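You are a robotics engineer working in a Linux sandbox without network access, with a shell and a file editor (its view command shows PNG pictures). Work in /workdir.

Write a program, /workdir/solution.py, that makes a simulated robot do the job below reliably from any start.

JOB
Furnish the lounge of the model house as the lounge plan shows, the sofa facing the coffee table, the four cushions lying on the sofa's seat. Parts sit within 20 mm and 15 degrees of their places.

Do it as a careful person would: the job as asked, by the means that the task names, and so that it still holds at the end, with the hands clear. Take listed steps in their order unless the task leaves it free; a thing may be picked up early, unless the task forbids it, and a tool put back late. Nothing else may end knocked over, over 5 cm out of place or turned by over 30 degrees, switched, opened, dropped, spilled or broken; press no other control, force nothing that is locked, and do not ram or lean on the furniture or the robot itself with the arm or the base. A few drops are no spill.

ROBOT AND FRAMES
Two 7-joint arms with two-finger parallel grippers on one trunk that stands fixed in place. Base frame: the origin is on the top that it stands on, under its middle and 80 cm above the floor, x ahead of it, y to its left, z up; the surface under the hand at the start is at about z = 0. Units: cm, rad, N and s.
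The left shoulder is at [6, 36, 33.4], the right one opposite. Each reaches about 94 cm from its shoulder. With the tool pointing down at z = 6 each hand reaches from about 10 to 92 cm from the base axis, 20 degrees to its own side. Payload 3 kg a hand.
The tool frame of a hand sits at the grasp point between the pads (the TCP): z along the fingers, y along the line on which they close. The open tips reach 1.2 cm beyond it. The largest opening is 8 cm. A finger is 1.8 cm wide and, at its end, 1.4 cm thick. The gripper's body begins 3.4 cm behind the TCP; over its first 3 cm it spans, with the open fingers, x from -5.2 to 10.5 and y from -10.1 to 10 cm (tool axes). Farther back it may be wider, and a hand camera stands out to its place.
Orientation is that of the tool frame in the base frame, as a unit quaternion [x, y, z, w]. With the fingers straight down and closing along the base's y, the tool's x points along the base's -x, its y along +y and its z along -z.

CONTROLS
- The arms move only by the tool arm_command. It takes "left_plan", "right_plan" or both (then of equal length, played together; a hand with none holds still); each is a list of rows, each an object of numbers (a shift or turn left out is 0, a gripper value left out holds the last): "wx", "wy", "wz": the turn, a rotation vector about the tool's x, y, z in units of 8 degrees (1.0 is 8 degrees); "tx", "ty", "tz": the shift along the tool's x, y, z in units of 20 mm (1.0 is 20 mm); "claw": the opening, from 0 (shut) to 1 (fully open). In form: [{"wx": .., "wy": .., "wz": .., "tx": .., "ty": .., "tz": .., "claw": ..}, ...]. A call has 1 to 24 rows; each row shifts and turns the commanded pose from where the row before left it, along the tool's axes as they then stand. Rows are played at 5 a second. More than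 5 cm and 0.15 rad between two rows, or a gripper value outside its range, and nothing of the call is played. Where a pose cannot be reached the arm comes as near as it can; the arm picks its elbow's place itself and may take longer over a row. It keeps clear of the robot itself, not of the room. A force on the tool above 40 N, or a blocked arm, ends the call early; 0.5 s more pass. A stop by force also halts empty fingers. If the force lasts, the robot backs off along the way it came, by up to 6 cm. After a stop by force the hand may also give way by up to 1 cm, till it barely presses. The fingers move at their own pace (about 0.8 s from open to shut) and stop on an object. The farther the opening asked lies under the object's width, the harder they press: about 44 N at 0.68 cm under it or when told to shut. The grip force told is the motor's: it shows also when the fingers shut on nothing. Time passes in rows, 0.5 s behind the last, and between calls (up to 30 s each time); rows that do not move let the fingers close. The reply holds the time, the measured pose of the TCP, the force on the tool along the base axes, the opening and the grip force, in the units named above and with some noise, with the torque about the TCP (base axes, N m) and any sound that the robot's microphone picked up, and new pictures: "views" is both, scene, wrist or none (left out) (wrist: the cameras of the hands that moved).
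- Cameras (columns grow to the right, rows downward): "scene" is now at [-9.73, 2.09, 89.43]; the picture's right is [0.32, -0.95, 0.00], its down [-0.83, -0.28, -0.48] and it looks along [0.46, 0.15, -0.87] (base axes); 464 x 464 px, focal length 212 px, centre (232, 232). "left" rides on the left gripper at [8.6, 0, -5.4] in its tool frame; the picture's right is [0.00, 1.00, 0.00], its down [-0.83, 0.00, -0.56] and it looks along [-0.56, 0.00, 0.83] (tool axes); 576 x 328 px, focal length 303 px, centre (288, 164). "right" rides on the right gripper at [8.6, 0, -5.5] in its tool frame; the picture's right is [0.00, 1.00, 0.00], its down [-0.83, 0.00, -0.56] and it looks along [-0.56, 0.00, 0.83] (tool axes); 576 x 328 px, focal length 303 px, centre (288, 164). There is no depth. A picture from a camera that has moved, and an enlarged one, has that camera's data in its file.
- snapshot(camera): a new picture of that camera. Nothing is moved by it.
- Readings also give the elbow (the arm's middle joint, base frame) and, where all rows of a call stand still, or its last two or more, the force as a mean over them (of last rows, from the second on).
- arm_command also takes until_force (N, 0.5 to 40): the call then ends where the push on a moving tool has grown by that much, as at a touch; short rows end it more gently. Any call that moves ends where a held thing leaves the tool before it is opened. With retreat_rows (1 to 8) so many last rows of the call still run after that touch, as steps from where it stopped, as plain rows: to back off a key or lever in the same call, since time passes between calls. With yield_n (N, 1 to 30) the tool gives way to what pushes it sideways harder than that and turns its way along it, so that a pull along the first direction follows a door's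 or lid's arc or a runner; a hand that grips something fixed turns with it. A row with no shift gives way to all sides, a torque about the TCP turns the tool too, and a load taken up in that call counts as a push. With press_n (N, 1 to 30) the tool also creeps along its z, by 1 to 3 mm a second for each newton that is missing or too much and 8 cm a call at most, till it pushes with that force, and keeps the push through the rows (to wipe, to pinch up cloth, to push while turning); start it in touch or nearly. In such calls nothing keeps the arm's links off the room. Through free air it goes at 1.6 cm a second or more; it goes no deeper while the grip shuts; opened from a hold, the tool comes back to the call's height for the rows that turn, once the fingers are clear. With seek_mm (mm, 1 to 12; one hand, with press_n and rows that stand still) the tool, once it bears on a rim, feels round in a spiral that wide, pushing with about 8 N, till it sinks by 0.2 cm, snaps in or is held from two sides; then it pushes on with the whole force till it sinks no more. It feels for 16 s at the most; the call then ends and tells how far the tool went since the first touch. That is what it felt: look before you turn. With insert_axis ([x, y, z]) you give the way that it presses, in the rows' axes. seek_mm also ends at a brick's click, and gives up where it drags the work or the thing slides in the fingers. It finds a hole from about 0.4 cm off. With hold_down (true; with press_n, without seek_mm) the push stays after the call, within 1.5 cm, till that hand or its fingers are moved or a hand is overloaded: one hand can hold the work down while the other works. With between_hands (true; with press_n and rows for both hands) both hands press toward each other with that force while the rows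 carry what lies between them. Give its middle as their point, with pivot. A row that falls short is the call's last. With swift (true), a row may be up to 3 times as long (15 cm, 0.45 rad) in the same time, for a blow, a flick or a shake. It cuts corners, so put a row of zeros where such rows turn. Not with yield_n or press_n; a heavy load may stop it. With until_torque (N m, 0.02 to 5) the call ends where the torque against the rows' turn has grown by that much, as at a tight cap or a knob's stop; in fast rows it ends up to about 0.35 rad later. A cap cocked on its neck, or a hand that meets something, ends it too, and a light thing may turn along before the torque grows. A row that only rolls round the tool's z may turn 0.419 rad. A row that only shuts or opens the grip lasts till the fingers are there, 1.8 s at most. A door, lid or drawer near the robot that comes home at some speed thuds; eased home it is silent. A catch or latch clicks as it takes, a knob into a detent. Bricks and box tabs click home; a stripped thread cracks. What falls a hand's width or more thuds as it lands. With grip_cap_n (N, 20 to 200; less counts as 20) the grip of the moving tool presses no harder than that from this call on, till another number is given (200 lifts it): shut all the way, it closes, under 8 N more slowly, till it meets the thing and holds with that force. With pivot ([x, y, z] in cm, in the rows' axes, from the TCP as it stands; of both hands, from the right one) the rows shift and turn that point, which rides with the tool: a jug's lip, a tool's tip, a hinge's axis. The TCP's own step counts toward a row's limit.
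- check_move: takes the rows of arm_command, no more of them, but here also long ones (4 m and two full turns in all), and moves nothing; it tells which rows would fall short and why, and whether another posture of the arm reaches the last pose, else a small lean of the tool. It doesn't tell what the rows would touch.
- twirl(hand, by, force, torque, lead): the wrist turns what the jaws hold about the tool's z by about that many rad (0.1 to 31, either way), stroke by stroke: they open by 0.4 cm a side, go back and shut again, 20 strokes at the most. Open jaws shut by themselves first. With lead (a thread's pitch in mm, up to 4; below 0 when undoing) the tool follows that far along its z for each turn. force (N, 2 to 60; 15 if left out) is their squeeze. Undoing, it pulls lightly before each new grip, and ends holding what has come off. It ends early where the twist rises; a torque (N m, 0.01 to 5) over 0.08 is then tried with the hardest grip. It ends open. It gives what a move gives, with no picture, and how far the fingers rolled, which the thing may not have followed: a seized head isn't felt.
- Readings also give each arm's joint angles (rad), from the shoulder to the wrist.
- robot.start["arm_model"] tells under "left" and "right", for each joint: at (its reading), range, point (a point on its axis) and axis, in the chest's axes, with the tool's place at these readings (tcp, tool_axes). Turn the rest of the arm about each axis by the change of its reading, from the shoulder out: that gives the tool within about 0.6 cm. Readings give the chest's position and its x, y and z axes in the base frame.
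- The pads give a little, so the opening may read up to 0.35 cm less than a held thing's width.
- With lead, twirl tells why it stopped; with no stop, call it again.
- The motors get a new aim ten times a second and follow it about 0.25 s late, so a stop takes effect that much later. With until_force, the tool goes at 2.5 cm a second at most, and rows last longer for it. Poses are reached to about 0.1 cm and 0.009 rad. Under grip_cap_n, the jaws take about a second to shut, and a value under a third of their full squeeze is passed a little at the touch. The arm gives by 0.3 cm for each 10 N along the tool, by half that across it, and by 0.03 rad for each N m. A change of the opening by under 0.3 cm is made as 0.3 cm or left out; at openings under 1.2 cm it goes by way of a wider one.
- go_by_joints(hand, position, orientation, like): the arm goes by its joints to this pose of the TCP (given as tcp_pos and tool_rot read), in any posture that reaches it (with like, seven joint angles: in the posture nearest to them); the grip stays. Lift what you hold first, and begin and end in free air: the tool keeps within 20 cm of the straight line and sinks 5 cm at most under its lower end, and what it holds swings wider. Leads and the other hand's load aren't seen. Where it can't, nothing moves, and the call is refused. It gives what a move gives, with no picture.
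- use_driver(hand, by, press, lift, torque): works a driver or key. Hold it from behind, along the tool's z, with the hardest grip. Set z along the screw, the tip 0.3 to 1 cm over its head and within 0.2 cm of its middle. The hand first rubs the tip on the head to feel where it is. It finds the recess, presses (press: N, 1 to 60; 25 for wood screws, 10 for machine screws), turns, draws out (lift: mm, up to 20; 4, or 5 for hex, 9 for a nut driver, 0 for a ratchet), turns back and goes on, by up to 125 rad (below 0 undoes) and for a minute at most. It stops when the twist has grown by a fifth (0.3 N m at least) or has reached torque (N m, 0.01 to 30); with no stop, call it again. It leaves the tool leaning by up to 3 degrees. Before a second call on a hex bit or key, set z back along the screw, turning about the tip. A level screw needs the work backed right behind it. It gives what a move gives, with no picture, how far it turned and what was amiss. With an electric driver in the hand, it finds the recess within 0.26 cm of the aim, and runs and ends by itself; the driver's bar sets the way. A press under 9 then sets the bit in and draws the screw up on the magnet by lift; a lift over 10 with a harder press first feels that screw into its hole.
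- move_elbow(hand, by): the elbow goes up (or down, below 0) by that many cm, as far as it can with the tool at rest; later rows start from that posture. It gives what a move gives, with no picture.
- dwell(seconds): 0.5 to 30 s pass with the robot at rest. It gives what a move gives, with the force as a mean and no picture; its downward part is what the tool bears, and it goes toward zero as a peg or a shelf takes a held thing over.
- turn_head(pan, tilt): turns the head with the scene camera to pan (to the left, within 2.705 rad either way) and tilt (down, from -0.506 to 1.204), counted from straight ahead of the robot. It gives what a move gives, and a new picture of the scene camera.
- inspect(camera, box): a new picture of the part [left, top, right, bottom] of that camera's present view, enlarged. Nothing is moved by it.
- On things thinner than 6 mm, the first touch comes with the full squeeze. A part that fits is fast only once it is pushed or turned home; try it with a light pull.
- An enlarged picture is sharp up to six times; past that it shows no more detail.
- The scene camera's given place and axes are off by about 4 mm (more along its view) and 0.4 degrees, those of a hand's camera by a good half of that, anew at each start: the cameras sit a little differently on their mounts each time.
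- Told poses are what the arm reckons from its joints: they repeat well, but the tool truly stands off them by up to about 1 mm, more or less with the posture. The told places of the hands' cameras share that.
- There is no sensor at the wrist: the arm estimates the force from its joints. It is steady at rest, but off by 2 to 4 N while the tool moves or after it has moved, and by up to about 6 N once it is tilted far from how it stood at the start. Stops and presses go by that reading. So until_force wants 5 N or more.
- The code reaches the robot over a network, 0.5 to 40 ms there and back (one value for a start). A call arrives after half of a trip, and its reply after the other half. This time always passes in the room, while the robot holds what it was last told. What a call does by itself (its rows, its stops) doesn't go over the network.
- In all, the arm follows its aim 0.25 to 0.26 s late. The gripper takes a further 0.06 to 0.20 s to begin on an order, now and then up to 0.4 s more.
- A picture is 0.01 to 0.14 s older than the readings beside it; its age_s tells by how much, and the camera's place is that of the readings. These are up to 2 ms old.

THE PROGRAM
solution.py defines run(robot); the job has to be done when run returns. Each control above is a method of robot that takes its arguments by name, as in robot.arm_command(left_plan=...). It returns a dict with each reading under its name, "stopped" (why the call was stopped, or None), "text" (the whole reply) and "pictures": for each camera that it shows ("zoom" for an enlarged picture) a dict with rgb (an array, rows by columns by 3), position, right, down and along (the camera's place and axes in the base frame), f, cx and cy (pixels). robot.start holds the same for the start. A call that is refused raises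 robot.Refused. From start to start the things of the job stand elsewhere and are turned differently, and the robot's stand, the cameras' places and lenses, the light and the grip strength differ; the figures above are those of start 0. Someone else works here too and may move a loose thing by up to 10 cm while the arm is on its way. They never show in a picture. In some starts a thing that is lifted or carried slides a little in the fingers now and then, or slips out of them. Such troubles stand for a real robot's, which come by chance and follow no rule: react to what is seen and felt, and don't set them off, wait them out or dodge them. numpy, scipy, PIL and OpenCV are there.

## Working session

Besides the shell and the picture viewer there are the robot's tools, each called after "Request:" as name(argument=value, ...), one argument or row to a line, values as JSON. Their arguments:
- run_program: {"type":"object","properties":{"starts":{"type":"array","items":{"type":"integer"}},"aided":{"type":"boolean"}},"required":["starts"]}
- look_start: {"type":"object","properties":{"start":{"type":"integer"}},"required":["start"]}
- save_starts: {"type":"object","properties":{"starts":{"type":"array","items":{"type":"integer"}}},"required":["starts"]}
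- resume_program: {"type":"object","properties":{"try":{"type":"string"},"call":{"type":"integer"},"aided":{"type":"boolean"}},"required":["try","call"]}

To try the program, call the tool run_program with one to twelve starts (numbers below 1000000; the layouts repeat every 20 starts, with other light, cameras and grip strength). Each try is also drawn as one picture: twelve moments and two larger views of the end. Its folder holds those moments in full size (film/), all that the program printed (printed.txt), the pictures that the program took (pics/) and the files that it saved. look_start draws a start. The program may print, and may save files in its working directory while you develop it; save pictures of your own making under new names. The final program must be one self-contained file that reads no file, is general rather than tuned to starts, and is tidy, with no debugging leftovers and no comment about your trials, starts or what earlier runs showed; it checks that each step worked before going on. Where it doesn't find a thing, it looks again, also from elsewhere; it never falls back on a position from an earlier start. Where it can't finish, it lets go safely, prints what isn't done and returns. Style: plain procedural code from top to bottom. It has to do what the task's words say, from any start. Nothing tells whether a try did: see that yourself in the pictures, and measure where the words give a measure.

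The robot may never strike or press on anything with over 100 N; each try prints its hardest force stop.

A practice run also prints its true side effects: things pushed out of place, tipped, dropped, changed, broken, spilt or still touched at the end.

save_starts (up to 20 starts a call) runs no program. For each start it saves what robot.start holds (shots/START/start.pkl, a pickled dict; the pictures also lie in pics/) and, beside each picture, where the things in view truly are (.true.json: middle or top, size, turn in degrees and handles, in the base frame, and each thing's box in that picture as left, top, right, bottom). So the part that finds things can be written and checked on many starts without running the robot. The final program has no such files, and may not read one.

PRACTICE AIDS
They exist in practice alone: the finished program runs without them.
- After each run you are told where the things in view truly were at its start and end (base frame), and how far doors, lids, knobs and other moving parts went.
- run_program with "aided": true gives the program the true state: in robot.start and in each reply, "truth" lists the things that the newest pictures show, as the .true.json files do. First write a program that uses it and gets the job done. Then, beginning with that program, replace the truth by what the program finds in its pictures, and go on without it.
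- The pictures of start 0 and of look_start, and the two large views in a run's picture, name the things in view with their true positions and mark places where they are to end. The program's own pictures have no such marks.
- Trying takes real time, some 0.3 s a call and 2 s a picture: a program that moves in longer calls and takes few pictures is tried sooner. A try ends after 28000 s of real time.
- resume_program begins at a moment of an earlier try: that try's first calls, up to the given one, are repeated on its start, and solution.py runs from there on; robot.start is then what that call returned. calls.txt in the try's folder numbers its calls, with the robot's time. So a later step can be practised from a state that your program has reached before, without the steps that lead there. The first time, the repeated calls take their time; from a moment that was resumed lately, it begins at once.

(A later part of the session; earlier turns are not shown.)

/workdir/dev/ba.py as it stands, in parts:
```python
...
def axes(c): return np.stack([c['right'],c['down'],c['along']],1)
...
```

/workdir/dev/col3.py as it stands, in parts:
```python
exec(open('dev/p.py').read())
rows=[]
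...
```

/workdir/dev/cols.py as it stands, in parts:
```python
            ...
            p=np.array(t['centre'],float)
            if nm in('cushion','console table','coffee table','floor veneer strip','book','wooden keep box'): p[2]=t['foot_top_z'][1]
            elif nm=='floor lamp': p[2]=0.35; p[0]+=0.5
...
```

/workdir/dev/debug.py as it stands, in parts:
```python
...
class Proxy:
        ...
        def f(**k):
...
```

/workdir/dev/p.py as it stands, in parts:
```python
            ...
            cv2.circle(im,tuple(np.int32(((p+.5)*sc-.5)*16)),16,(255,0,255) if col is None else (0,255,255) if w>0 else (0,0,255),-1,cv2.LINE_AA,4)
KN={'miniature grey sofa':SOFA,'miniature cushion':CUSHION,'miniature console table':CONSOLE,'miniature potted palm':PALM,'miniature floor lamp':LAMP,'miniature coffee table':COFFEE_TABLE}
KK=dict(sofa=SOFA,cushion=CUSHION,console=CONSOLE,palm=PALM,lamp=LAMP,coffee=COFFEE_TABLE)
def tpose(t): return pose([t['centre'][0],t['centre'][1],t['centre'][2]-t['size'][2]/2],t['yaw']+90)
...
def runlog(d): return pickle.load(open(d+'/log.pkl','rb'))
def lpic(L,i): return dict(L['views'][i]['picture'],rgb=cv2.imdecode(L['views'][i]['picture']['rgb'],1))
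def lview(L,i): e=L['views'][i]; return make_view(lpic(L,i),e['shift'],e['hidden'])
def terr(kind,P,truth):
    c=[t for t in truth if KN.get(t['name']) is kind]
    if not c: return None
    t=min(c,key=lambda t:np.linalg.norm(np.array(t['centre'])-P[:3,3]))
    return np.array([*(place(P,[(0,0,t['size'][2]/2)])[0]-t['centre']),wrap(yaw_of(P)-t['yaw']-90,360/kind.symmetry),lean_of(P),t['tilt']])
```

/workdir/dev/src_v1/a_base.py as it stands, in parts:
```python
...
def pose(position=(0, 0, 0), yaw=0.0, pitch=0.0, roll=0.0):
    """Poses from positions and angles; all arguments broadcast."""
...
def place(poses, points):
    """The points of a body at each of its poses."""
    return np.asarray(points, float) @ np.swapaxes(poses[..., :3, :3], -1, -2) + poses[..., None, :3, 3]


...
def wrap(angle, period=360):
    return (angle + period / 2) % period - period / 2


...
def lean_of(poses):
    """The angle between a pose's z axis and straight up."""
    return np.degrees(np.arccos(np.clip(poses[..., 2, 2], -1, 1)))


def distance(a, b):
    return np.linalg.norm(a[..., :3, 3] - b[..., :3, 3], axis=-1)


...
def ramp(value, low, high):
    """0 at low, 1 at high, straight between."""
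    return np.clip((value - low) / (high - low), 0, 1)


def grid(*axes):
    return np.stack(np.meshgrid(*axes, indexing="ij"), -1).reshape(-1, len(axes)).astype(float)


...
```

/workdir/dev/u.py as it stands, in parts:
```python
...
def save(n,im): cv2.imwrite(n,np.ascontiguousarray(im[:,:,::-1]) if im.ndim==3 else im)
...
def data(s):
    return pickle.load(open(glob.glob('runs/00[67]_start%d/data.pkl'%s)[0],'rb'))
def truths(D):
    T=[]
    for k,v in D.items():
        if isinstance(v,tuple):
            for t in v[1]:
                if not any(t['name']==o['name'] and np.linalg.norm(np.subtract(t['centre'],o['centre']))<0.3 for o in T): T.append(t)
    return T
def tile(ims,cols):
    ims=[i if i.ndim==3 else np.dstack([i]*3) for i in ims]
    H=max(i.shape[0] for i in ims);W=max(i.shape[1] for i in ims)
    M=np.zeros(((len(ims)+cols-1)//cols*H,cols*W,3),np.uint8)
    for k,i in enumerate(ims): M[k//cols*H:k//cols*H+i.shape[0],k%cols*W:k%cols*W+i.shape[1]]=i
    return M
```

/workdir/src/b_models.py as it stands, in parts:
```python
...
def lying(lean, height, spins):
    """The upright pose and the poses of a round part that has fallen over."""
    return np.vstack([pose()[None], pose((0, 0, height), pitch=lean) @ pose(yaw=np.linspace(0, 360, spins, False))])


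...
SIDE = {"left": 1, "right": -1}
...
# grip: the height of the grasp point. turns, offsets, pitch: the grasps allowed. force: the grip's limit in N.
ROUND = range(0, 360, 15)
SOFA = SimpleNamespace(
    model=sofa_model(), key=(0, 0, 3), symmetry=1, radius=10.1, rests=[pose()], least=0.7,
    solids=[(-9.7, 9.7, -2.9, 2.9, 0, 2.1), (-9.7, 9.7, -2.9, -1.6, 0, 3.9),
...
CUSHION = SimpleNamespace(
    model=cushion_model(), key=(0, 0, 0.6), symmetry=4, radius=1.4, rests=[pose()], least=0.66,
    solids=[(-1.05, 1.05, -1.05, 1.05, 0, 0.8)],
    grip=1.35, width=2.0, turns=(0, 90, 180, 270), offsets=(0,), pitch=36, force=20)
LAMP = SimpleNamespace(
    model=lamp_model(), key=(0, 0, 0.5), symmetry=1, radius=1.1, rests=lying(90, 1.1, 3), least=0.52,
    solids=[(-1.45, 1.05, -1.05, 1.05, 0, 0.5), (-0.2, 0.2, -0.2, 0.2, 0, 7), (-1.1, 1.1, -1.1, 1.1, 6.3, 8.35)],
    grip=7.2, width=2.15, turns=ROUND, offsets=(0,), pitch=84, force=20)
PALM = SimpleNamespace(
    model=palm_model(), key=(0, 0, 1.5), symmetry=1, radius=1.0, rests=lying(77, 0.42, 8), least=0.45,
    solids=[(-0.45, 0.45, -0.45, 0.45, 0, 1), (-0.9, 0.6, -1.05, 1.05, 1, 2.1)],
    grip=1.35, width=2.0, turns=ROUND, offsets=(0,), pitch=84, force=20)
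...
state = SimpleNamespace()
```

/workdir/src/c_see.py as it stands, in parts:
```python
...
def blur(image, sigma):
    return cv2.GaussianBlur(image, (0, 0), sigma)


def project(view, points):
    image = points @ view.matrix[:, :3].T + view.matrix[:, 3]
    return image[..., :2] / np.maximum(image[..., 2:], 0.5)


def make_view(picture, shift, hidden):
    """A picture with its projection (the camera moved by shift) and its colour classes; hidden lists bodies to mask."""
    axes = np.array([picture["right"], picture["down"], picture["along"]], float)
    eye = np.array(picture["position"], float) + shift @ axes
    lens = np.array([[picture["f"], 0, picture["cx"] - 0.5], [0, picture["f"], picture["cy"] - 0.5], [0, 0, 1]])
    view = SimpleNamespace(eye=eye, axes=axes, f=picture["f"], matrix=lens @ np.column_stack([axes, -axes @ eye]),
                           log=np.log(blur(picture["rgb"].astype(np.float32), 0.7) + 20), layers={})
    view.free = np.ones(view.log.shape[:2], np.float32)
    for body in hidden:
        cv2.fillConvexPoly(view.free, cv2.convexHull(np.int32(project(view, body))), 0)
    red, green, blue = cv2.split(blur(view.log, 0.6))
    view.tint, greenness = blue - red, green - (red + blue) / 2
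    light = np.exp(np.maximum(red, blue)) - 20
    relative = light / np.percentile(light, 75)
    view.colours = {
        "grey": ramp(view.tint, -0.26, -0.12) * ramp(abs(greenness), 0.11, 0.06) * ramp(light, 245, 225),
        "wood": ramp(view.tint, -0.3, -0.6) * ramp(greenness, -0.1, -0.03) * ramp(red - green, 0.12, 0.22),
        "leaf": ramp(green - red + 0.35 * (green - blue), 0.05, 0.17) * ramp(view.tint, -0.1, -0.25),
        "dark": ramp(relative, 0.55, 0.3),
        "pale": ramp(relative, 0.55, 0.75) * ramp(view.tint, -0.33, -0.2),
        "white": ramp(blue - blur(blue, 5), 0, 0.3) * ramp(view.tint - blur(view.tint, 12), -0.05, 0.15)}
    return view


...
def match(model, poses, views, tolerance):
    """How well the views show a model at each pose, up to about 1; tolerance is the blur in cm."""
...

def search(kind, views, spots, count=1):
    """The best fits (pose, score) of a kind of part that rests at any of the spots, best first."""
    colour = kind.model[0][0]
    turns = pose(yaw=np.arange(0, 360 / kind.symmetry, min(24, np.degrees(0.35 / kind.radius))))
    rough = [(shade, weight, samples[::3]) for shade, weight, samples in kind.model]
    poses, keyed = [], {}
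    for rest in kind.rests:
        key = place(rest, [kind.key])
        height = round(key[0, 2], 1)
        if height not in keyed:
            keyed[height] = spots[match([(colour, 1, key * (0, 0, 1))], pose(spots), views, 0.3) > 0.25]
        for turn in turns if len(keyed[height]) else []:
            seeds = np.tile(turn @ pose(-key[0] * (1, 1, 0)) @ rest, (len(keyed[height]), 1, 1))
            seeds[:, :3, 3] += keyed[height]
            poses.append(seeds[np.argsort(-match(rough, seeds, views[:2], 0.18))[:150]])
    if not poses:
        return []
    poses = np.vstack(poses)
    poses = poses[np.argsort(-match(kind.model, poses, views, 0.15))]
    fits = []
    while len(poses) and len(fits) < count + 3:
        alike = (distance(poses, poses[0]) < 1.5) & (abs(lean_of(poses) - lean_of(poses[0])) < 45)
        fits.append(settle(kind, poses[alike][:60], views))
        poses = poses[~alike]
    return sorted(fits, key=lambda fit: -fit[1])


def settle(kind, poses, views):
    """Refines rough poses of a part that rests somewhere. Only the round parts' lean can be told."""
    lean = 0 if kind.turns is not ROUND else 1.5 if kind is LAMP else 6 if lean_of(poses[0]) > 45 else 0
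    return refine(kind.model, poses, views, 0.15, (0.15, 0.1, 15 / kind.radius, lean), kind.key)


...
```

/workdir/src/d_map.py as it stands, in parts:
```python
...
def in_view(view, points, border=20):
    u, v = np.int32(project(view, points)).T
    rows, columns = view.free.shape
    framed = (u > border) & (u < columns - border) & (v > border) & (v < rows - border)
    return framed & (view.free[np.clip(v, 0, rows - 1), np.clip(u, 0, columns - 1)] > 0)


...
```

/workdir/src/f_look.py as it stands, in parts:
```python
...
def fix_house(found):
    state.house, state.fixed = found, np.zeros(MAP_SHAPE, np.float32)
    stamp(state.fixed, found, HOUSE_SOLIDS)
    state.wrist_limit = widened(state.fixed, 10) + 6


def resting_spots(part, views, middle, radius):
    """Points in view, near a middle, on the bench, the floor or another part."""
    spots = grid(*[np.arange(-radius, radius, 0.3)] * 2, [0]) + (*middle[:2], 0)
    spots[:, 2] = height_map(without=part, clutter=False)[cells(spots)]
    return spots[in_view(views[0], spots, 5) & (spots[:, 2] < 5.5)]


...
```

View /workdir/v/a.png

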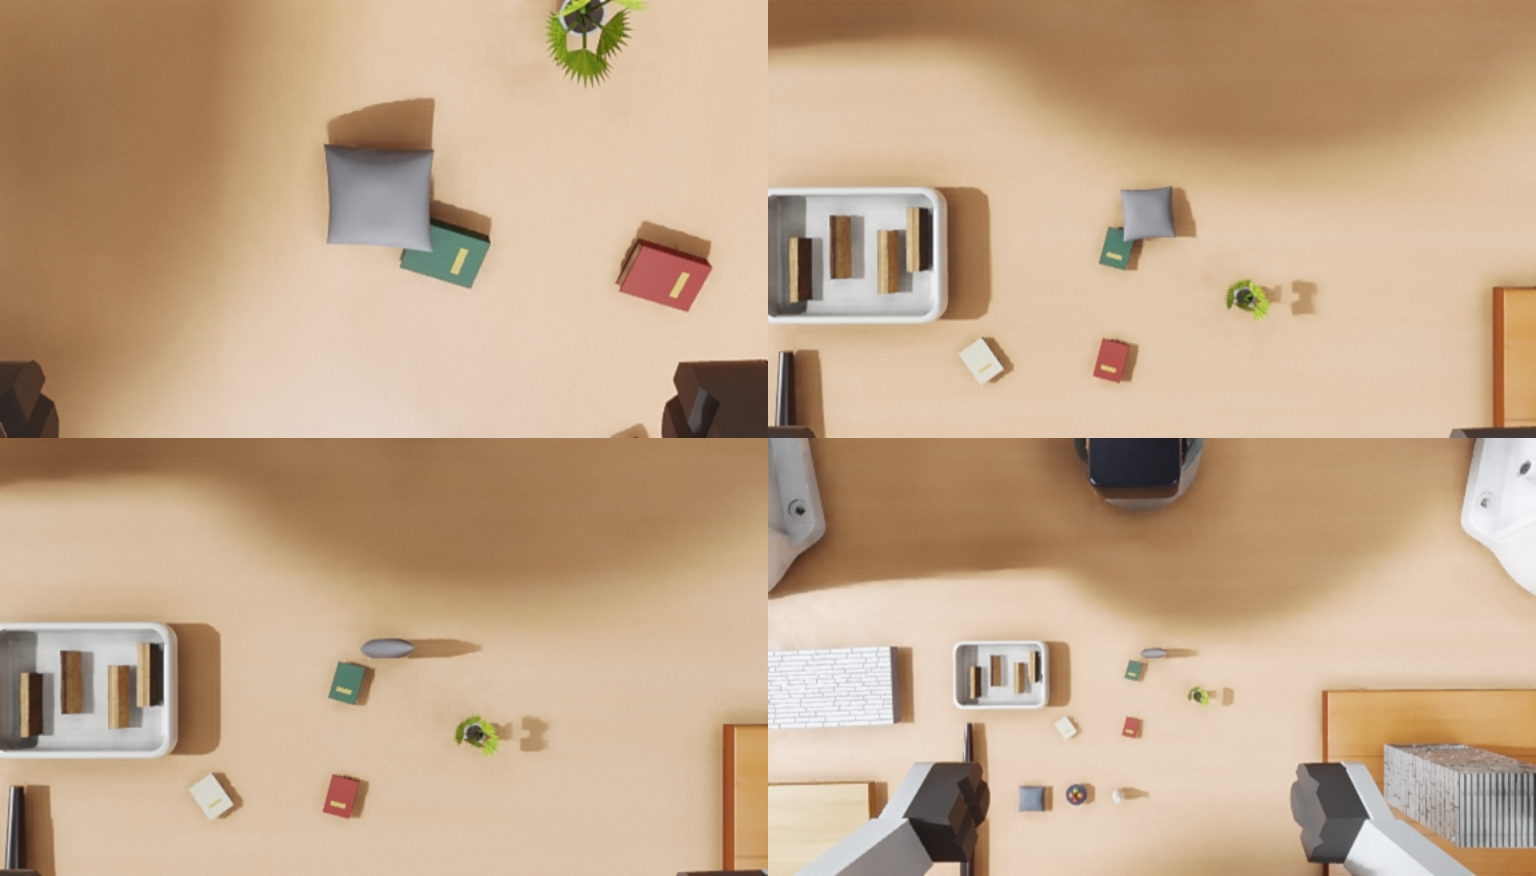

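```bash
cd /workdir && cat > /tmp/a.py <<'E'
exec(open('dev/p.py').read())
sz={}
for s in range(20):
    T=truths(data(s))
    for t in T:
        if 'size' in t: sz[t['name']]=t['size']
        if t['name']=='miniature cushion' and t['tilt']>1:
            P=tpose(t); o=''
            for q in T:
                if q is not t and 'size' in q and np.linalg.norm(np.subtract(q['centre'],t['centre'])[:2])<2+max(q['size'][:2])/2:
                    o+=' %s %s yaw %.0f;'%(q['name'][-12:],np.round(place(np.linalg.inv(P),[q['centre']])[0,:2],1),wrap(q['yaw']-t['yaw'],180))
            print(s,t['centre'][2],t['tilt'],t['foot_top_z'],o)
print(sz)
E
python3 /tmp/a.py
```

```text
0 0.5 11 [-0.2, 1.2]  veneer strip [-0.9 -2.5] yaw -45; veneer strip [-3.3  0.7] yaw -47;
4 0.5 13 [-0.1, 1.1]  niature book [1.2 1.5] yaw 80;
6 0.5 6 [-0.1, 1.0]  niature book [-1.5  1. ] yaw 59;
6 0.4 3 [0.0, 0.9]  veneer strip [-0.9 -2.6] yaw 24; veneer strip [-3.8 -3.9] yaw 26;
7 0.4 5 [-0.1, 0.9]  niature book [-1.8 -0.1] yaw -1;
9 0.5 10 [-0.1, 1.1]  niature book [-1.3  1.4] yaw -19;
12 0.5 11 [-0.1, 1.1]  niature book [ 1.8 -0.1] yaw 24;
13 0.5 12 [-0.2, 1.2]  veneer strip [-4.7  3.4] yaw 60;
17 0.5 9 [-0.1, 1.0]  niature book [ 1.8 -0.4] yaw -59; usting brush [9.7 3.3] yaw 23;
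18 0.5 13 [-0.1, 1.1]  niature book [-1.6  0. ] yaw 36;
19 0.5 5 [-0.1, 1.0]  veneer strip [-1.1  3.8] yaw 44; veneer strip [1.2 6. ] yaw 46;
{'miniature grey sofa': [5.8, 19.4, 3.9], 'miniature cushion': [2.1, 2.1, 0.8], 'miniature console table': [2.4, 12.4, 3.7], 'miniature potted palm': [2.1, 1.7, 2.1], 'miniature floor lamp': [2.2, 2.2, 8.3], 'miniature coffee table': [3.8, 6.8, 2.1], 'miniature box tree': [1.1, 1.1, 1.2], 'miniature armchair': [4.6, 5.4, 3.6], 'floor veneer strip': [11.0, 2.1, 0.2], 'soft dusting brush': [20.0, 2.6, 1.1], 'resin armchair print': [4.6, 5.4, 3.6], 'miniature vase': [1.0, 1.0, 1.7], 'miniature fruit bowl': [1.8, 1.8, 0.8], 'wooden keep box': [16.0, 12.0, 5.5], 'miniature book': [1.2, 1.6, 0.4], 'miniature log': [1.2, 2.7, 0.9], 'log dish': [7.5, 5.5, 1.4], 'model house': [72.0, 40.0, 41.2], 'miniature dining chair': [3.7, 2.5, 4.5], 'grey paint pot lid': [4.2, 4.2, 1.2], 'miniature dining table': [6.9, 15.5, 4.2]}
```

```bash
cd /workdir && cat > /tmp/a.py <<'E'
exec(open('dev/p.py').read())
ims=[]
def crop(L,i,kind,size=6,px=300):
    v=lview(L,i); rgb=lpic(L,i)['rgb']
    t=[t for t in L['views'][i]['truth'] if KN.get(t['name']) is kind]
    if not t: return
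    c=np.array(t[0]['centre']); u=project(v,c); s=v.f/((c-v.eye)@v.axes[2])*size*2/px
    M=np.array([[s,0,u[0]-s*px/2],[0,s,u[1]-s*px/2]])
    return cv2.warpAffine(rgb,M,(px,px),flags=cv2.INTER_CUBIC|cv2.WARP_INVERSE_MAP)
for s in (0,9,12,18):
    L=runlog('runs/015_start%d'%s)
    ids=[e for e in L['events'] if e[0]=='scan'][3][1][:3]+[e[1] for e in L['events'] if e[0]=='glance' and e[2]=='lamp'][:2]
    ims+=[crop(L,i,LAMP,4) for i in ids]
save('v/a.png',tile([i if i is not None else np.zeros((300,300,3),np.uint8) for i in ims],5))
E
python3 /tmp/a.py
```

```text
(no output)
```

View /workdir/v/a.png

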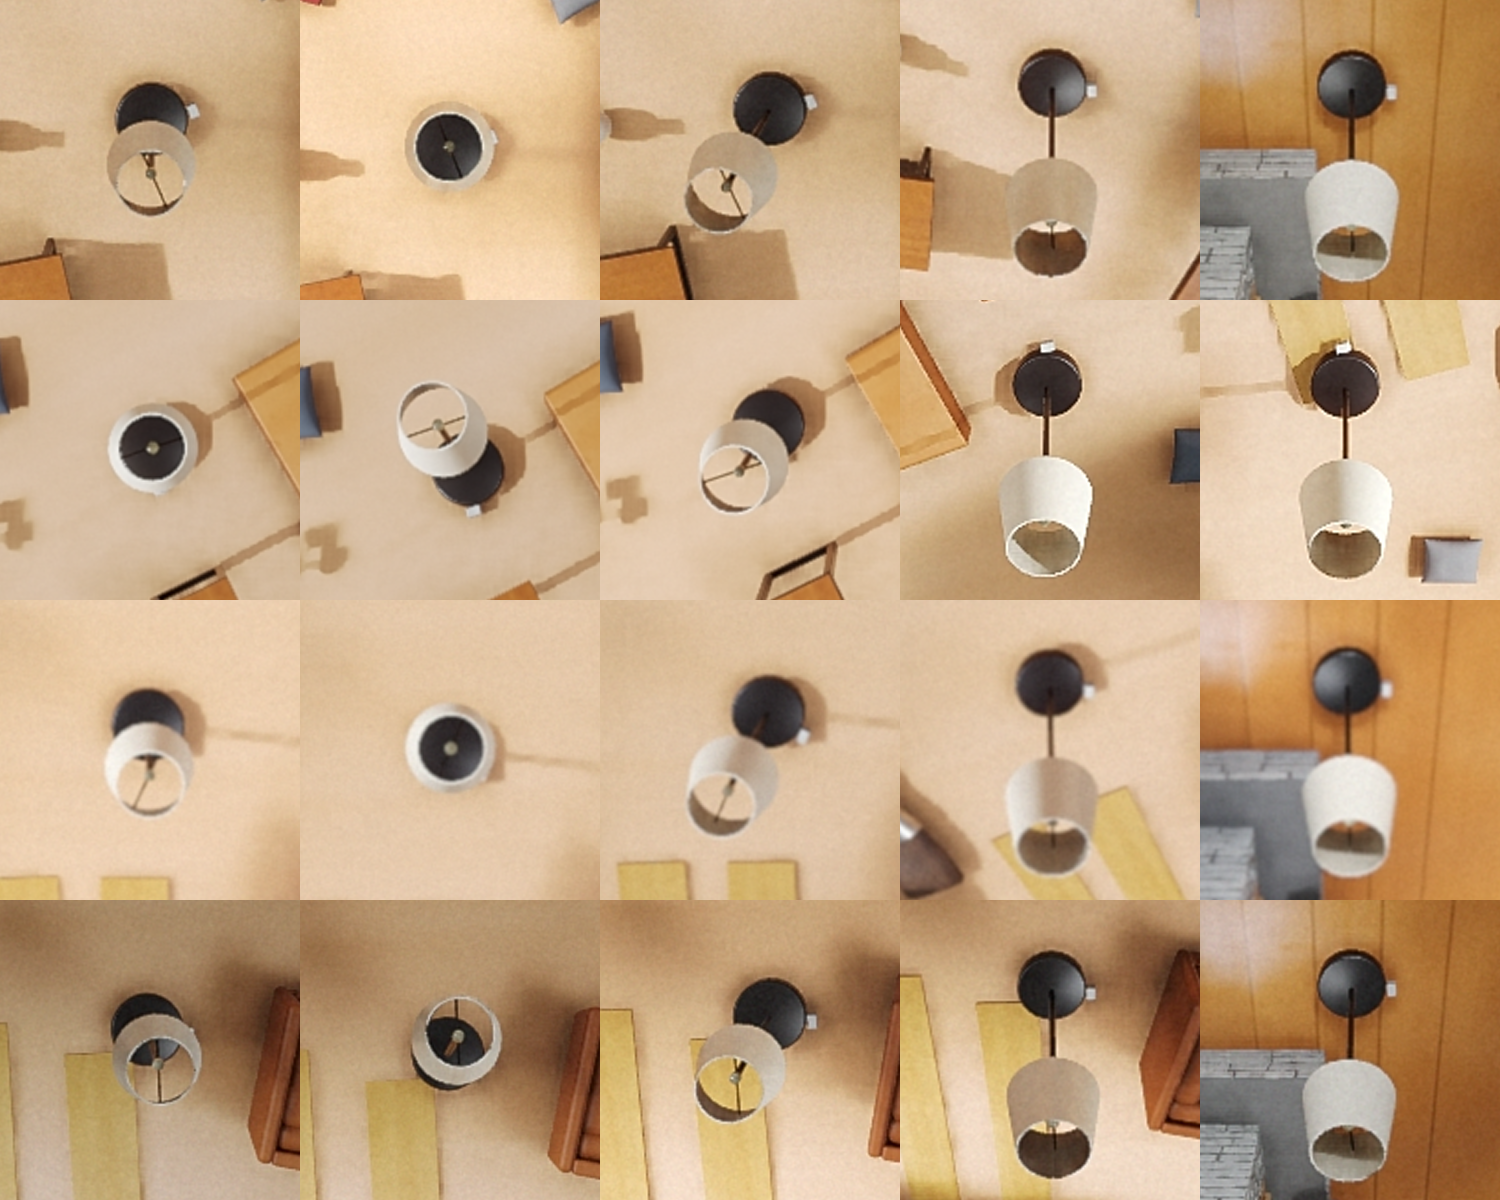

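```bash
cd /workdir && cp -r src dev/src_v2 && python3 - <<'E'
import re
def sub(f,a,b):
    s=open(f).read(); assert s.count(a)==1,(f,a,s.count(a)); open(f,'w').write(s.replace(a,b))
sub('src/c_see.py','''def make_view(picture, shift, hidden):
    """A picture with its projection (the camera moved by shift) and its colour classes; hidden lists bodies to mask."""
    axes = np.array([picture["right"], picture["down"], picture["along"]], float)
    eye = np.array(picture["position"], float) + shift @ axes
''','''def white_balance(picture):
    """The gains that take a camera's colour cast out: the bluest surfaces in a wide view of the workshop are grey."""
    pixels = blur(picture["rgb"].astype(np.float32), 2).reshape(-1, 3)
    pixels = pixels[(pixels.max(1) < 230) & (pixels.min(1) > 40)]
    shares = pixels / pixels.mean(1, keepdims=True)
    cool = shares[:, 2] - shares[:, 0]
    return np.clip(1 / np.median(shares[cool > np.percentile(cool, 80)], 0), 0.8, 1.25)


def make_view(picture, camera, hidden):
    """A picture with its projection and its colour classes; hidden lists bodies to mask."""
    axes = np.array([picture["right"], picture["down"], picture["along"]], float)
    eye = np.array(picture["position"], float) + camera.shift @ axes
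''')
sub('src/c_see.py','log=np.log(blur(picture["rgb"].astype(np.float32), 0.7) + 20), layers={})','log=np.log(blur(np.float32(picture["rgb"] * camera.gains), 0.7) + 20), layers={})')
sub('dev/p.py',"def lview(L,i): e=L['views'][i]; return make_view(lpic(L,i),e['shift'],e['hidden'])",
"""def lhand(L,i):
    e=L['views'][i]; return min(SIDE,key=lambda h:np.linalg.norm(np.subtract(e['readings'][h+'_tcp_pos'],e['picture']['position'])))
def lview(L,i):
    e=L['views'][i]
    if 'gains' not in L: L['gains']={lhand(L,k):white_balance(lpic(L,k)) for k in (0,1)}
    return make_view(lpic(L,i),SimpleNamespace(shift=e['shift'],gains=L['gains'][lhand(L,i)]),e['hidden'])
def ltruth(L,ids):
    T=[]
    for i in ids[::-1]:
        for t in L['views'][i]['truth']:
            if 'size' in t and not any(t['name']==o['name'] and np.linalg.norm(np.subtract(t['centre'],o['centre']))<0.4 for o in T): T.append(t)
    return T""")
E
cat > /tmp/a.py <<'E'
exec(open('dev/p.py').read())
# colour statistics after white balance
S={}
for d in ['runs/012_start1']+sorted(glob.glob('runs/015_*')):
    L=runlog(d); H=L['house']; s=int(d.split('start')[1])
    for i,e in enumerate(L['views'][:110]):
        if not e['hidden'] or e['tag'].startswith('inhand'): continue
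        v=lview(L,i); r,g,b=cv2.split(blur(v.log,.6)); light=np.exp(np.maximum(r,b))-20; F=np.dstack([b-r,g-(r+b)/2,r-g,light,light/np.percentile(light,75)])
        def add(n,P,m=1):
            P=P[in_view(v,P,4)]
            if len(P)>=m:
                u=np.int32(project(v,P)+.5); S.setdefault(n,[]).append(np.median(F[u[:,1],u[:,0]],0))
        add('bench',place(H,grid(np.arange(-32,12,.7),np.arange(-62,-38,.7),[0])),150)
        add('floor',place(H,grid(np.arange(-19,8,.7),np.arange(-25,10,.7),[1.2])),600)
        for t in e['truth']:
            k=KN.get(t['name'])
            if k is None or t['tilt']>20: continue
            if k is PALM:
                P=place(tpose(t),k.model[0][2]);P=P[in_view(v,P,4)]
                if len(P)>30:
                    u=np.int32(project(v,P)+.5); f=F[u[:,1],u[:,0]]; S.setdefault('leaf',[]).append(np.median(f[f[:,1]>=np.median(f[:,1])],0))
            elif k is LAMP:
                ang=np.degrees(np.arctan2(np.linalg.norm((v.eye-t['centre'])[:2]),(v.eye-t['centre'])[2]))
                if ang>20: add('base',place(tpose(t),k.model[0][2][:,:3]),10)
            else: add(t['name'][10:],place(tpose(t),k.model[0][2][:,:3]*(.7,.7,1)),8)
for n,x in S.items():
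    x=np.array(x); print('%-13s n%4d'%(n,len(x)),' | '.join(nm+' '+' '.join(('%.2f' if nm!='light' else '%.0f')%p for p in np.percentile(x[:,j],[1,10,50,90,99])) for j,nm in enumerate(['tint','grn','r-g','light','rel'])))
print(np.histogram(np.array(S['cushion'])[:,0],np.arange(-.16,.3,.02))[0])
E
python3 /tmp/a.py
```

```text
bench         n 593 tint -0.53 -0.41 -0.29 -0.22 -0.16 | grn 0.00 0.01 0.02 0.03 0.04 | r-g 0.07 0.10 0.12 0.15 0.22 | light 165 191 217 239 259 | rel 0.84 0.93 0.99 1.00 1.06
floor         n 217 tint -0.96 -0.90 -0.80 -0.64 -0.57 | grn 0.01 0.03 0.08 0.11 0.12 | r-g 0.21 0.23 0.29 0.35 0.37 | light 140 158 192 221 238 | rel 0.78 0.85 0.93 0.98 1.00
grey sofa     n 243 tint -0.02 0.06 0.08 0.09 0.12 | grn 0.00 0.01 0.01 0.02 0.02 | r-g -0.07 -0.06 -0.05 -0.04 0.01 | light 44 62 107 144 158 | rel 0.27 0.34 0.53 0.65 0.71
cushion       n1021 tint -0.03 -0.00 0.03 0.19 0.24 | grn -0.02 -0.01 -0.01 0.00 0.01 | r-g -0.12 -0.09 -0.01 0.01 0.03 | light 76 111 147 176 196 | rel 0.40 0.55 0.68 0.76 0.92
console table n 307 tint -1.06 -0.99 -0.89 -0.46 -0.18 | grn -0.04 -0.02 0.04 0.09 0.11 | r-g 0.10 0.25 0.39 0.45 0.53 | light 118 150 179 202 226 | rel 0.65 0.73 0.84 0.89 1.01
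base          n 199 tint -0.30 -0.23 -0.10 -0.02 0.03 | grn -0.09 -0.06 -0.02 -0.00 -0.00 | r-g -0.01 0.02 0.07 0.17 0.22 | light 30 37 52 84 148 | rel 0.15 0.19 0.25 0.36 0.65
coffee table  n 258 tint -1.06 -1.02 -0.88 -0.36 -0.20 | grn -0.04 -0.03 0.02 0.11 0.14 | r-g 0.12 0.20 0.37 0.46 0.51 | light 133 152 187 211 237 | rel 0.60 0.74 0.86 0.96 1.06
leaf          n 278 tint -1.03 -0.91 -0.77 -0.56 -0.36 | grn 0.09 0.26 0.43 0.52 0.62 | r-g -0.15 -0.10 -0.05 0.01 0.07 | light 70 97 136 183 204 | rel 0.40 0.47 0.64 0.78 0.85
[  0   0   0   0   1   1   9  95 267 166  28   9   9  38  61 106  92  57
  34  33  13   0]
```

```bash
cd /workdir && cat > dev/h.py <<'E'
# offline harness over logged scans: python3 dev/h.py kinds [runs...]
exec(open('dev/p.py').read())
import multiprocessing as mp
cv2.setNumThreads(1)
kinds=sys.argv[1].split(','); runs=sys.argv[2:] or ['runs/012_start1']+sorted(glob.glob('runs/015_*'))
def fullpose(t):
    return tpose(t)
def one(d):
    L=runlog(d); out=[]; state.clutter=np.zeros((0,3)); fix_house(L['house']); seen=[]
    for n,ev in enumerate([e for e in L['events'] if e[0]=='scan' and e[1]]):
        ids,target,zoom=ev[1],np.array(ev[2]),ev[3]; T=ltruth(L,ids)
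        sig=(tuple(np.round(target/2)),round(zoom,1),lhand(L,ids[0]),tuple(sorted(tuple(np.round(t['centre'])) for t in T if t['name'] in KN)),tuple(np.round(L['views'][ids[0]]['picture']['right'])))
        if sig in seen: continue
        seen.append(sig); views=[lview(L,i) for i in ids]
        for kn in kinds:
            kind=KK[kn]; mine=[t for t in T if KN.get(t['name']) is kind]
            near=any(np.linalg.norm((t['centre']-target)[:2])<3 for t in mine)
            if zoom>1 and not near and n%3: continue
            state.parts={i:SimpleNamespace(kind=KN[t['name']],pose=tpose(t)) for i,t in enumerate(T) if t['name'] in KN and KN[t['name']] is not kind and t['tilt']<20}
            spots=resting_spots(SimpleNamespace(kind=kind),views,target,28 if zoom==1 else 10)
            t0=time.time(); fits=search(kind,views,spots,4 if kind is CUSHION else 1); dt=time.time()-t0
            hit={}
            for P,s in fits:
                c=place(P,[(0,0,mine[0]['size'][2]/2 if mine else 0)])[0]
                m=[j for j,t in enumerate(mine) if np.linalg.norm(c-t['centre'])<1.0 and abs(min(lean_of(P),180-lean_of(P))-min(t['tilt'],180-t['tilt']))<35]
                if m: hit.setdefault(m[0],(s,terr(kind,P,[mine[m[0]]])))
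                elif not any(np.linalg.norm(c-t['centre'])<1.5 and t['tilt']<20 and lean_of(P)<45 for t in mine) or not hit: out.append(('F',kn,zoom,d,ids[0],s,P))
            for j,t in enumerate(mine):
                vis=[in_view(v,np.array([t['centre']]),12)[0] for v in views]
                if vis[0] and sum(vis)>=3 and (zoom==1 or np.linalg.norm((t['centre']-target)[:2])<9): out.append(('T',kn,zoom,d,ids[0],*hit.get(j,(0,None)),t,dt))
    return out
with mp.Pool(2) as p: R=sum(p.map(one,runs,1),[])
pickle.dump(R,open('dev/h.pkl','wb'))
def tag(r): return '%s#%d'%(r[3].split('/')[1].replace('_start','/')[1:],r[4])
for kn in kinds:
    for z in (0,1):
        Q=[r for r in R if r[1]==kn and (r[2]>1)==z]; T=sorted([r for r in Q if r[0]=='T'],key=lambda r:r[5]); F=sorted([r for r in Q if r[0]=='F'],key=lambda r:-r[5])
        if not T: continue
        E=np.array([r[6] for r in T if r[6] is not None and r[7]['tilt']<20])
        print(kn,'zoom' if z else 'wide','n',len(T),'true',np.round(np.percentile([r[5] for r in T],[10,25,50,90]),2),'t %.1f'%np.mean([r[8] for r in T]),'z err %.2f±%.2f'%(E[:,2].mean(),E[:,2].std()),'xy90 %.2f'%np.percentile(np.hypot(E[:,0],E[:,1]),90),'yaw',np.round(np.percentile(abs(E[:,3]),[50,90,100])))
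        print('   low  ',' '.join('%.2f(%s%s)'%(r[5],tag(r),' T%d'%r[7]['tilt'] if r[7]['tilt']>20 else '') for r in T[:7]))
        for up in (1,0):
            G=[r for r in F if (lean_of(r[6])<45)==up]
            if G: print('   false'+'LU'[up],' '.join('%.2f(%s %s)'%(r[5],tag(r),','.join('%.0f'%x for x in r[6][:3,3])) for r in G[:5]))
E
python3 - <<'E'
def sub(f,a,b):
    s=open(f).read(); assert s.count(a)==1,(f,a,s.count(a)); open(f,'w').write(s.replace(a,b))
s=open('/workdir/src/c_see.py').read()
a=s.index('def search('); b=s.index('def settle(')
s=s[:a]+'''def search(kind, views, spots, count=1):
    """The best fits (pose, score) of a kind of part that stands or lies at any of the spots, best first."""
    turns = pose(yaw=np.arange(0, 360 / kind.symmetry, min(24, np.degrees(0.35 / kind.radius))))
    fits = []
    for rests in kind.rests:
        keys = place(rests, [kind.key])[:, 0]
        keyed = spots[match([(kind.model[0][0], 1, keys[:1] * (0, 0, 1))], pose(spots), views, 0.3) > 0.25]
        if not len(keyed):
            continue
        rough, poses = [(shade, weight, samples[::3]) for shade, weight, samples in kind.model], []
        for turned in (turns[:, None] @ pose(-keys * (1, 1, 0)) @ rests).reshape(-1, 4, 4):
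            seeds = np.tile(turned, (len(keyed), 1, 1))
            seeds[:, :3, 3] += keyed
            poses.append(seeds[np.argsort(-match(rough, seeds, views[:3], 0.18))[:200]])
        poses = np.vstack(poses)
        poses = poses[np.argsort(-match(kind.model, poses, views, 0.15))]
        for _ in range(count + 4):
            if len(poses):
                alike = distance(poses, poses[0]) < 1.5
                fits.append(settle(kind, poses[alike][:60], views))
                poses = poses[~alike]
    return sorted(fits, key=lambda fit: -fit[1])


'''+s[b:]
open('/workdir/src/c_see.py','w').write(s)
f='/workdir/src/b_models.py'
sub(f,'''    """The upright pose and the poses of a round part that has fallen over."""
    return np.vstack([pose()[None], pose((0, 0, height), pitch=lean) @ pose(yaw=np.linspace(0, 360, spins, False))])
''','''    """The poses of a part that has fallen over."""
    return pose((0, 0, height), pitch=lean) @ pose(yaw=np.linspace(0, 360, spins, False))
''')
s=open(f).read()
s=s.replace('rests=[pose()]','rests=[UPRIGHT]').replace('rests=lying(90, 1.1, 3)','rests=[UPRIGHT, lying(90, 1.1, 3)]').replace('rests=lying(77, 0.42, 8)','rests=[UPRIGHT, lying(77, 0.42, 8)]').replace('ROUND = range(0, 360, 15)','ROUND, UPRIGHT = range(0, 360, 15), pose([(0, 0, 0)])')
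open(f,'w').write(s)
sub('/workdir/src/c_see.py','ramp(view.tint, -0.26, -0.12)','ramp(view.tint, -0.2, -0.08)')
E
time python3 dev/h.py lamp,palm,cushion,coffee,console,sofa
```

```text
lamp wide n 24 true [0.59 0.62 0.68 0.74] t 1.9 z err -0.03±0.11 xy90 0.19 yaw [2. 4. 6.]
   low   0.44(15/12#137) 0.55(15/4#4) 0.58(12/1#4) 0.60(15/0#8) 0.60(15/16#4) 0.61(15/12#4) 0.62(15/0#4)
   falseU 0.54(15/12#222 60,13,3) 0.54(15/12#222 60,13,3) 0.54(15/12#57 60,13,3) 0.53(15/12#57 60,13,3) 0.52(15/12#270 60,0,1)
   falseL 0.73(12/1#89 53,-48,1) 0.72(12/1#89 53,-48,1) 0.72(12/1#89 53,-54,1) 0.71(15/9#150 48,-22,1) 0.71(15/16#4 53,-49,1)
lamp zoom n 13 true [0.64 0.66 0.69 0.79] t 1.4 z err -0.06±0.10 xy90 0.20 yaw [3. 4. 5.]
   low   0.62(15/18#16) 0.64(15/4#48) 0.65(15/11#64) 0.66(15/0#16) 0.67(15/9#16) 0.68(15/10#16) 0.69(15/12#16)
   falseU 0.48(15/12#370 60,12,3) 0.46(15/12#160 24,-38,0) 0.44(15/0#79 54,39,5) 0.44(15/12#160 29,-39,0) 0.43(15/4#16 47,-43,0)
   falseL 0.75(15/16#16 53,-54,1) 0.74(15/11#163 48,-23,1) 0.73(15/11#16 48,-23,1) 0.67(15/11#130 48,-23,1) 0.67(15/11#118 48,-23,1)
palm wide n 28 true [0.52 0.55 0.63 0.78] t 0.5 z err -0.00±0.14 xy90 0.17 yaw [  3.  13. 109.]
   low   0.35(15/12#110) 0.46(15/4#8) 0.50(15/9#108) 0.52(15/9#88) 0.54(15/12#182) 0.54(15/9#8) 0.55(15/9#112)
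   falseU 0.55(15/9#170 43,34,1) 0.49(15/12#274 47,12,2) 0.48(15/9#158 44,34,2) 0.45(15/12#222 48,11,2) 0.43(15/9#198 44,34,2)
   falseL 0.89(15/12#274 47,11,6) 0.89(15/12#274 47,11,6) 0.89(15/12#274 47,11,6) 0.82(15/12#274 48,9,6) 0.81(15/12#274 48,9,6)
palm zoom n 34 true [0.81 0.84 0.88 0.92] t 0.5 z err -0.02±0.08 xy90 0.19 yaw [ 3.  7. 11.]
   low   0.65(15/4#90) 0.77(15/12#214) 0.81(15/9#16) 0.81(15/4#137) 0.82(15/9#58) 0.82(15/4#108) 0.83(12/1#85 T79)
   falseU 0.60(15/10#58 45,-15,-1) 0.57(15/10#72 45,-15,-0) 0.52(15/10#79 31,1,-0) 0.50(15/12#226 47,11,2) 0.50(15/12#370 47,12,2)
   falseL 0.89(15/12#370 47,12,6) 0.89(15/12#370 47,12,6) 0.85(15/12#370 48,9,6) 0.84(15/12#370 47,11,6) 0.84(15/12#370 48,9,6)
cushion wide n 124 true [0.   0.67 0.75 0.87] t 0.3 z err 0.07±0.13 xy90 0.24 yaw [1. 1. 3.]
   low   0.00(15/0#12) 0.00(15/12#53 T180) 0.00(15/12#57 T180) 0.00(15/12#69 T180) 0.00(15/12#73 T180) 0.00(15/12#102 T180) 0.00(15/12#114 T180)
   falseU 0.68(15/12#57 52,15,4) 0.68(15/12#222 52,15,4) 0.67(15/12#73 52,15,4) 0.67(15/0#12 56,52,3) 0.66(15/12#274 52,15,4)
cushion zoom n 177 true [0.71 0.78 0.82 0.9 ] t 0.3 z err 0.06±0.11 xy90 0.29 yaw [0. 1. 4.]
   low   0.00(15/12#49 T180) 0.00(15/12#65 T180) 0.00(15/12#174 T180) 0.00(15/12#214 T180) 0.00(15/12#226 T180) 0.00(15/12#302 T180) 0.00(15/12#318 T180)
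   falseU 0.69(15/12#318 52,15,4) 0.68(15/12#226 52,15,4) 0.67(15/12#538 52,15,4) 0.67(15/12#370 52,15,4) 0.64(15/16#116 52,16,4)
coffee wide n 35 true [0.   0.61 0.72 0.93] t 1.1 z err -0.05±0.10 xy90 0.23 yaw [0. 1. 1.]
   low   0.00(15/12#69) 0.00(15/12#114) 0.00(15/12#137) 0.00(15/12#210) 0.00(15/12#218) 0.00(15/12#270) 0.00(15/12#378)
   falseU 0.69(15/12#73 44,21,1) 0.67(15/12#57 30,-8,1) 0.67(15/12#57 44,21,1) 0.66(15/12#274 44,21,1) 0.65(15/12#222 44,20,1)
coffee zoom n 20 true [0.71 0.73 0.92 0.95] t 0.5 z err -0.04±0.08 xy90 0.24 yaw [0. 0. 1.]
   low   0.00(15/11#145) 0.70(15/9#134) 0.71(15/12#178) 0.71(15/18#96) 0.71(15/11#106) 0.74(15/0#79) 0.76(12/1#130)
   falseU 0.66(15/10#16 41,-4,0) 0.63(15/12#370 44,20,1) 0.63(15/12#370 44,5,1) 0.63(15/12#370 42,5,1) 0.61(15/0#79 43,40,1)
console wide n 40 true [0.65 0.7  0.72 0.91] t 1.7 z err -0.05±0.10 xy90 0.20 yaw [0. 1. 1.]
   low   0.00(15/11#12) 0.58(15/12#137) 0.60(15/12#53) 0.61(15/12#218) 0.65(15/12#378) 0.65(15/12#270) 0.68(15/12#8)
   falseU 0.64(15/10#23 31,64,1) 0.64(15/4#12 30,44,1) 0.64(15/4#12 30,44,1) 0.64(15/16#12 31,44,1) 0.63(12/1#89 38,-6,1)
console zoom n 26 true [0.69 0.74 0.79 0.96] t 0.8 z err -0.03±0.06 xy90 0.23 yaw [0. 1. 1.]
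   low   0.67(15/4#141) 0.67(15/4#137) 0.67(15/12#214) 0.70(15/11#106) 0.71(12/1#130) 0.72(15/9#134) 0.74(15/12#318)
   falseU 0.69(15/16#43 35,-15,-0) 0.65(12/1#100 41,10,1) 0.64(15/16#43 47,-20,-0) 0.63(15/4#55 37,-16,-0) 0.62(15/0#16 35,5,0)
sofa wide n 40 true [0.78 0.84 0.88 0.9 ] t 4.3 z err 0.10±0.14 xy90 0.28 yaw [0. 1. 1.]
   low   0.68(15/12#274) 0.70(15/12#73) 0.71(15/12#57) 0.73(15/12#222) 0.79(15/12#137) 0.82(15/12#218) 0.83(15/12#378)
   falseU 0.66(15/9#104 48,41,2) 0.66(15/10#12 28,48,2) 0.66(15/18#23 28,68,1) 0.65(15/0#12 28,48,2) 0.65(15/12#12 28,28,1)
sofa zoom n 30 true [0.78 0.83 0.86 0.91] t 1.8 z err 0.07±0.19 xy90 0.33 yaw [0. 0. 1.]
   low   0.77(15/16#116) 0.77(15/12#538) 0.77(15/12#226) 0.78(15/12#370) 0.81(15/4#170) 0.82(15/4#137) 0.83(15/18#96)
   falseU 0.68(15/11#114 30,46,1) 0.68(15/12#178 35,16,1) 0.67(15/12#178 43,16,4) 0.67(15/11#145 30,46,1) 0.66(15/12#178 53,16,1)
real	9m35.948s
user	18m23.094s
sys	0m1.095s
```

```bash
cd /workdir && cat > dev/show.py <<'E'
# dev/show.py 15/12#69 ... : white-balanced pictures
exec(open('dev/p.py').read())
ims=[]; C={}
for a in sys.argv[2:]:
    r,i=a.split('#'); r='runs/%03d_start%s'%(int(r.split('/')[0]),r.split('/')[1]); L=C.setdefault(r,None) or runlog(r); C[r]=L; i=int(i)
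    lview(L,i); im=np.uint8(np.clip(lpic(L,i)['rgb']*L['gains'][lhand(L,i)],0,255)); im=cv2.resize(im,(576,328)).copy(); cv2.putText(im,a,(4,14),0,.5,(0,0,255),1); ims.append(im)
save('v/a.png',tile(ims,int(sys.argv[1])))
E
python3 dev/show.py 3 15/12#69 15/12#73 15/12#274 15/12#370 15/11#145 15/9#170 15/10#58 15/16#16 15/11#163
```

```text
(no output)
```

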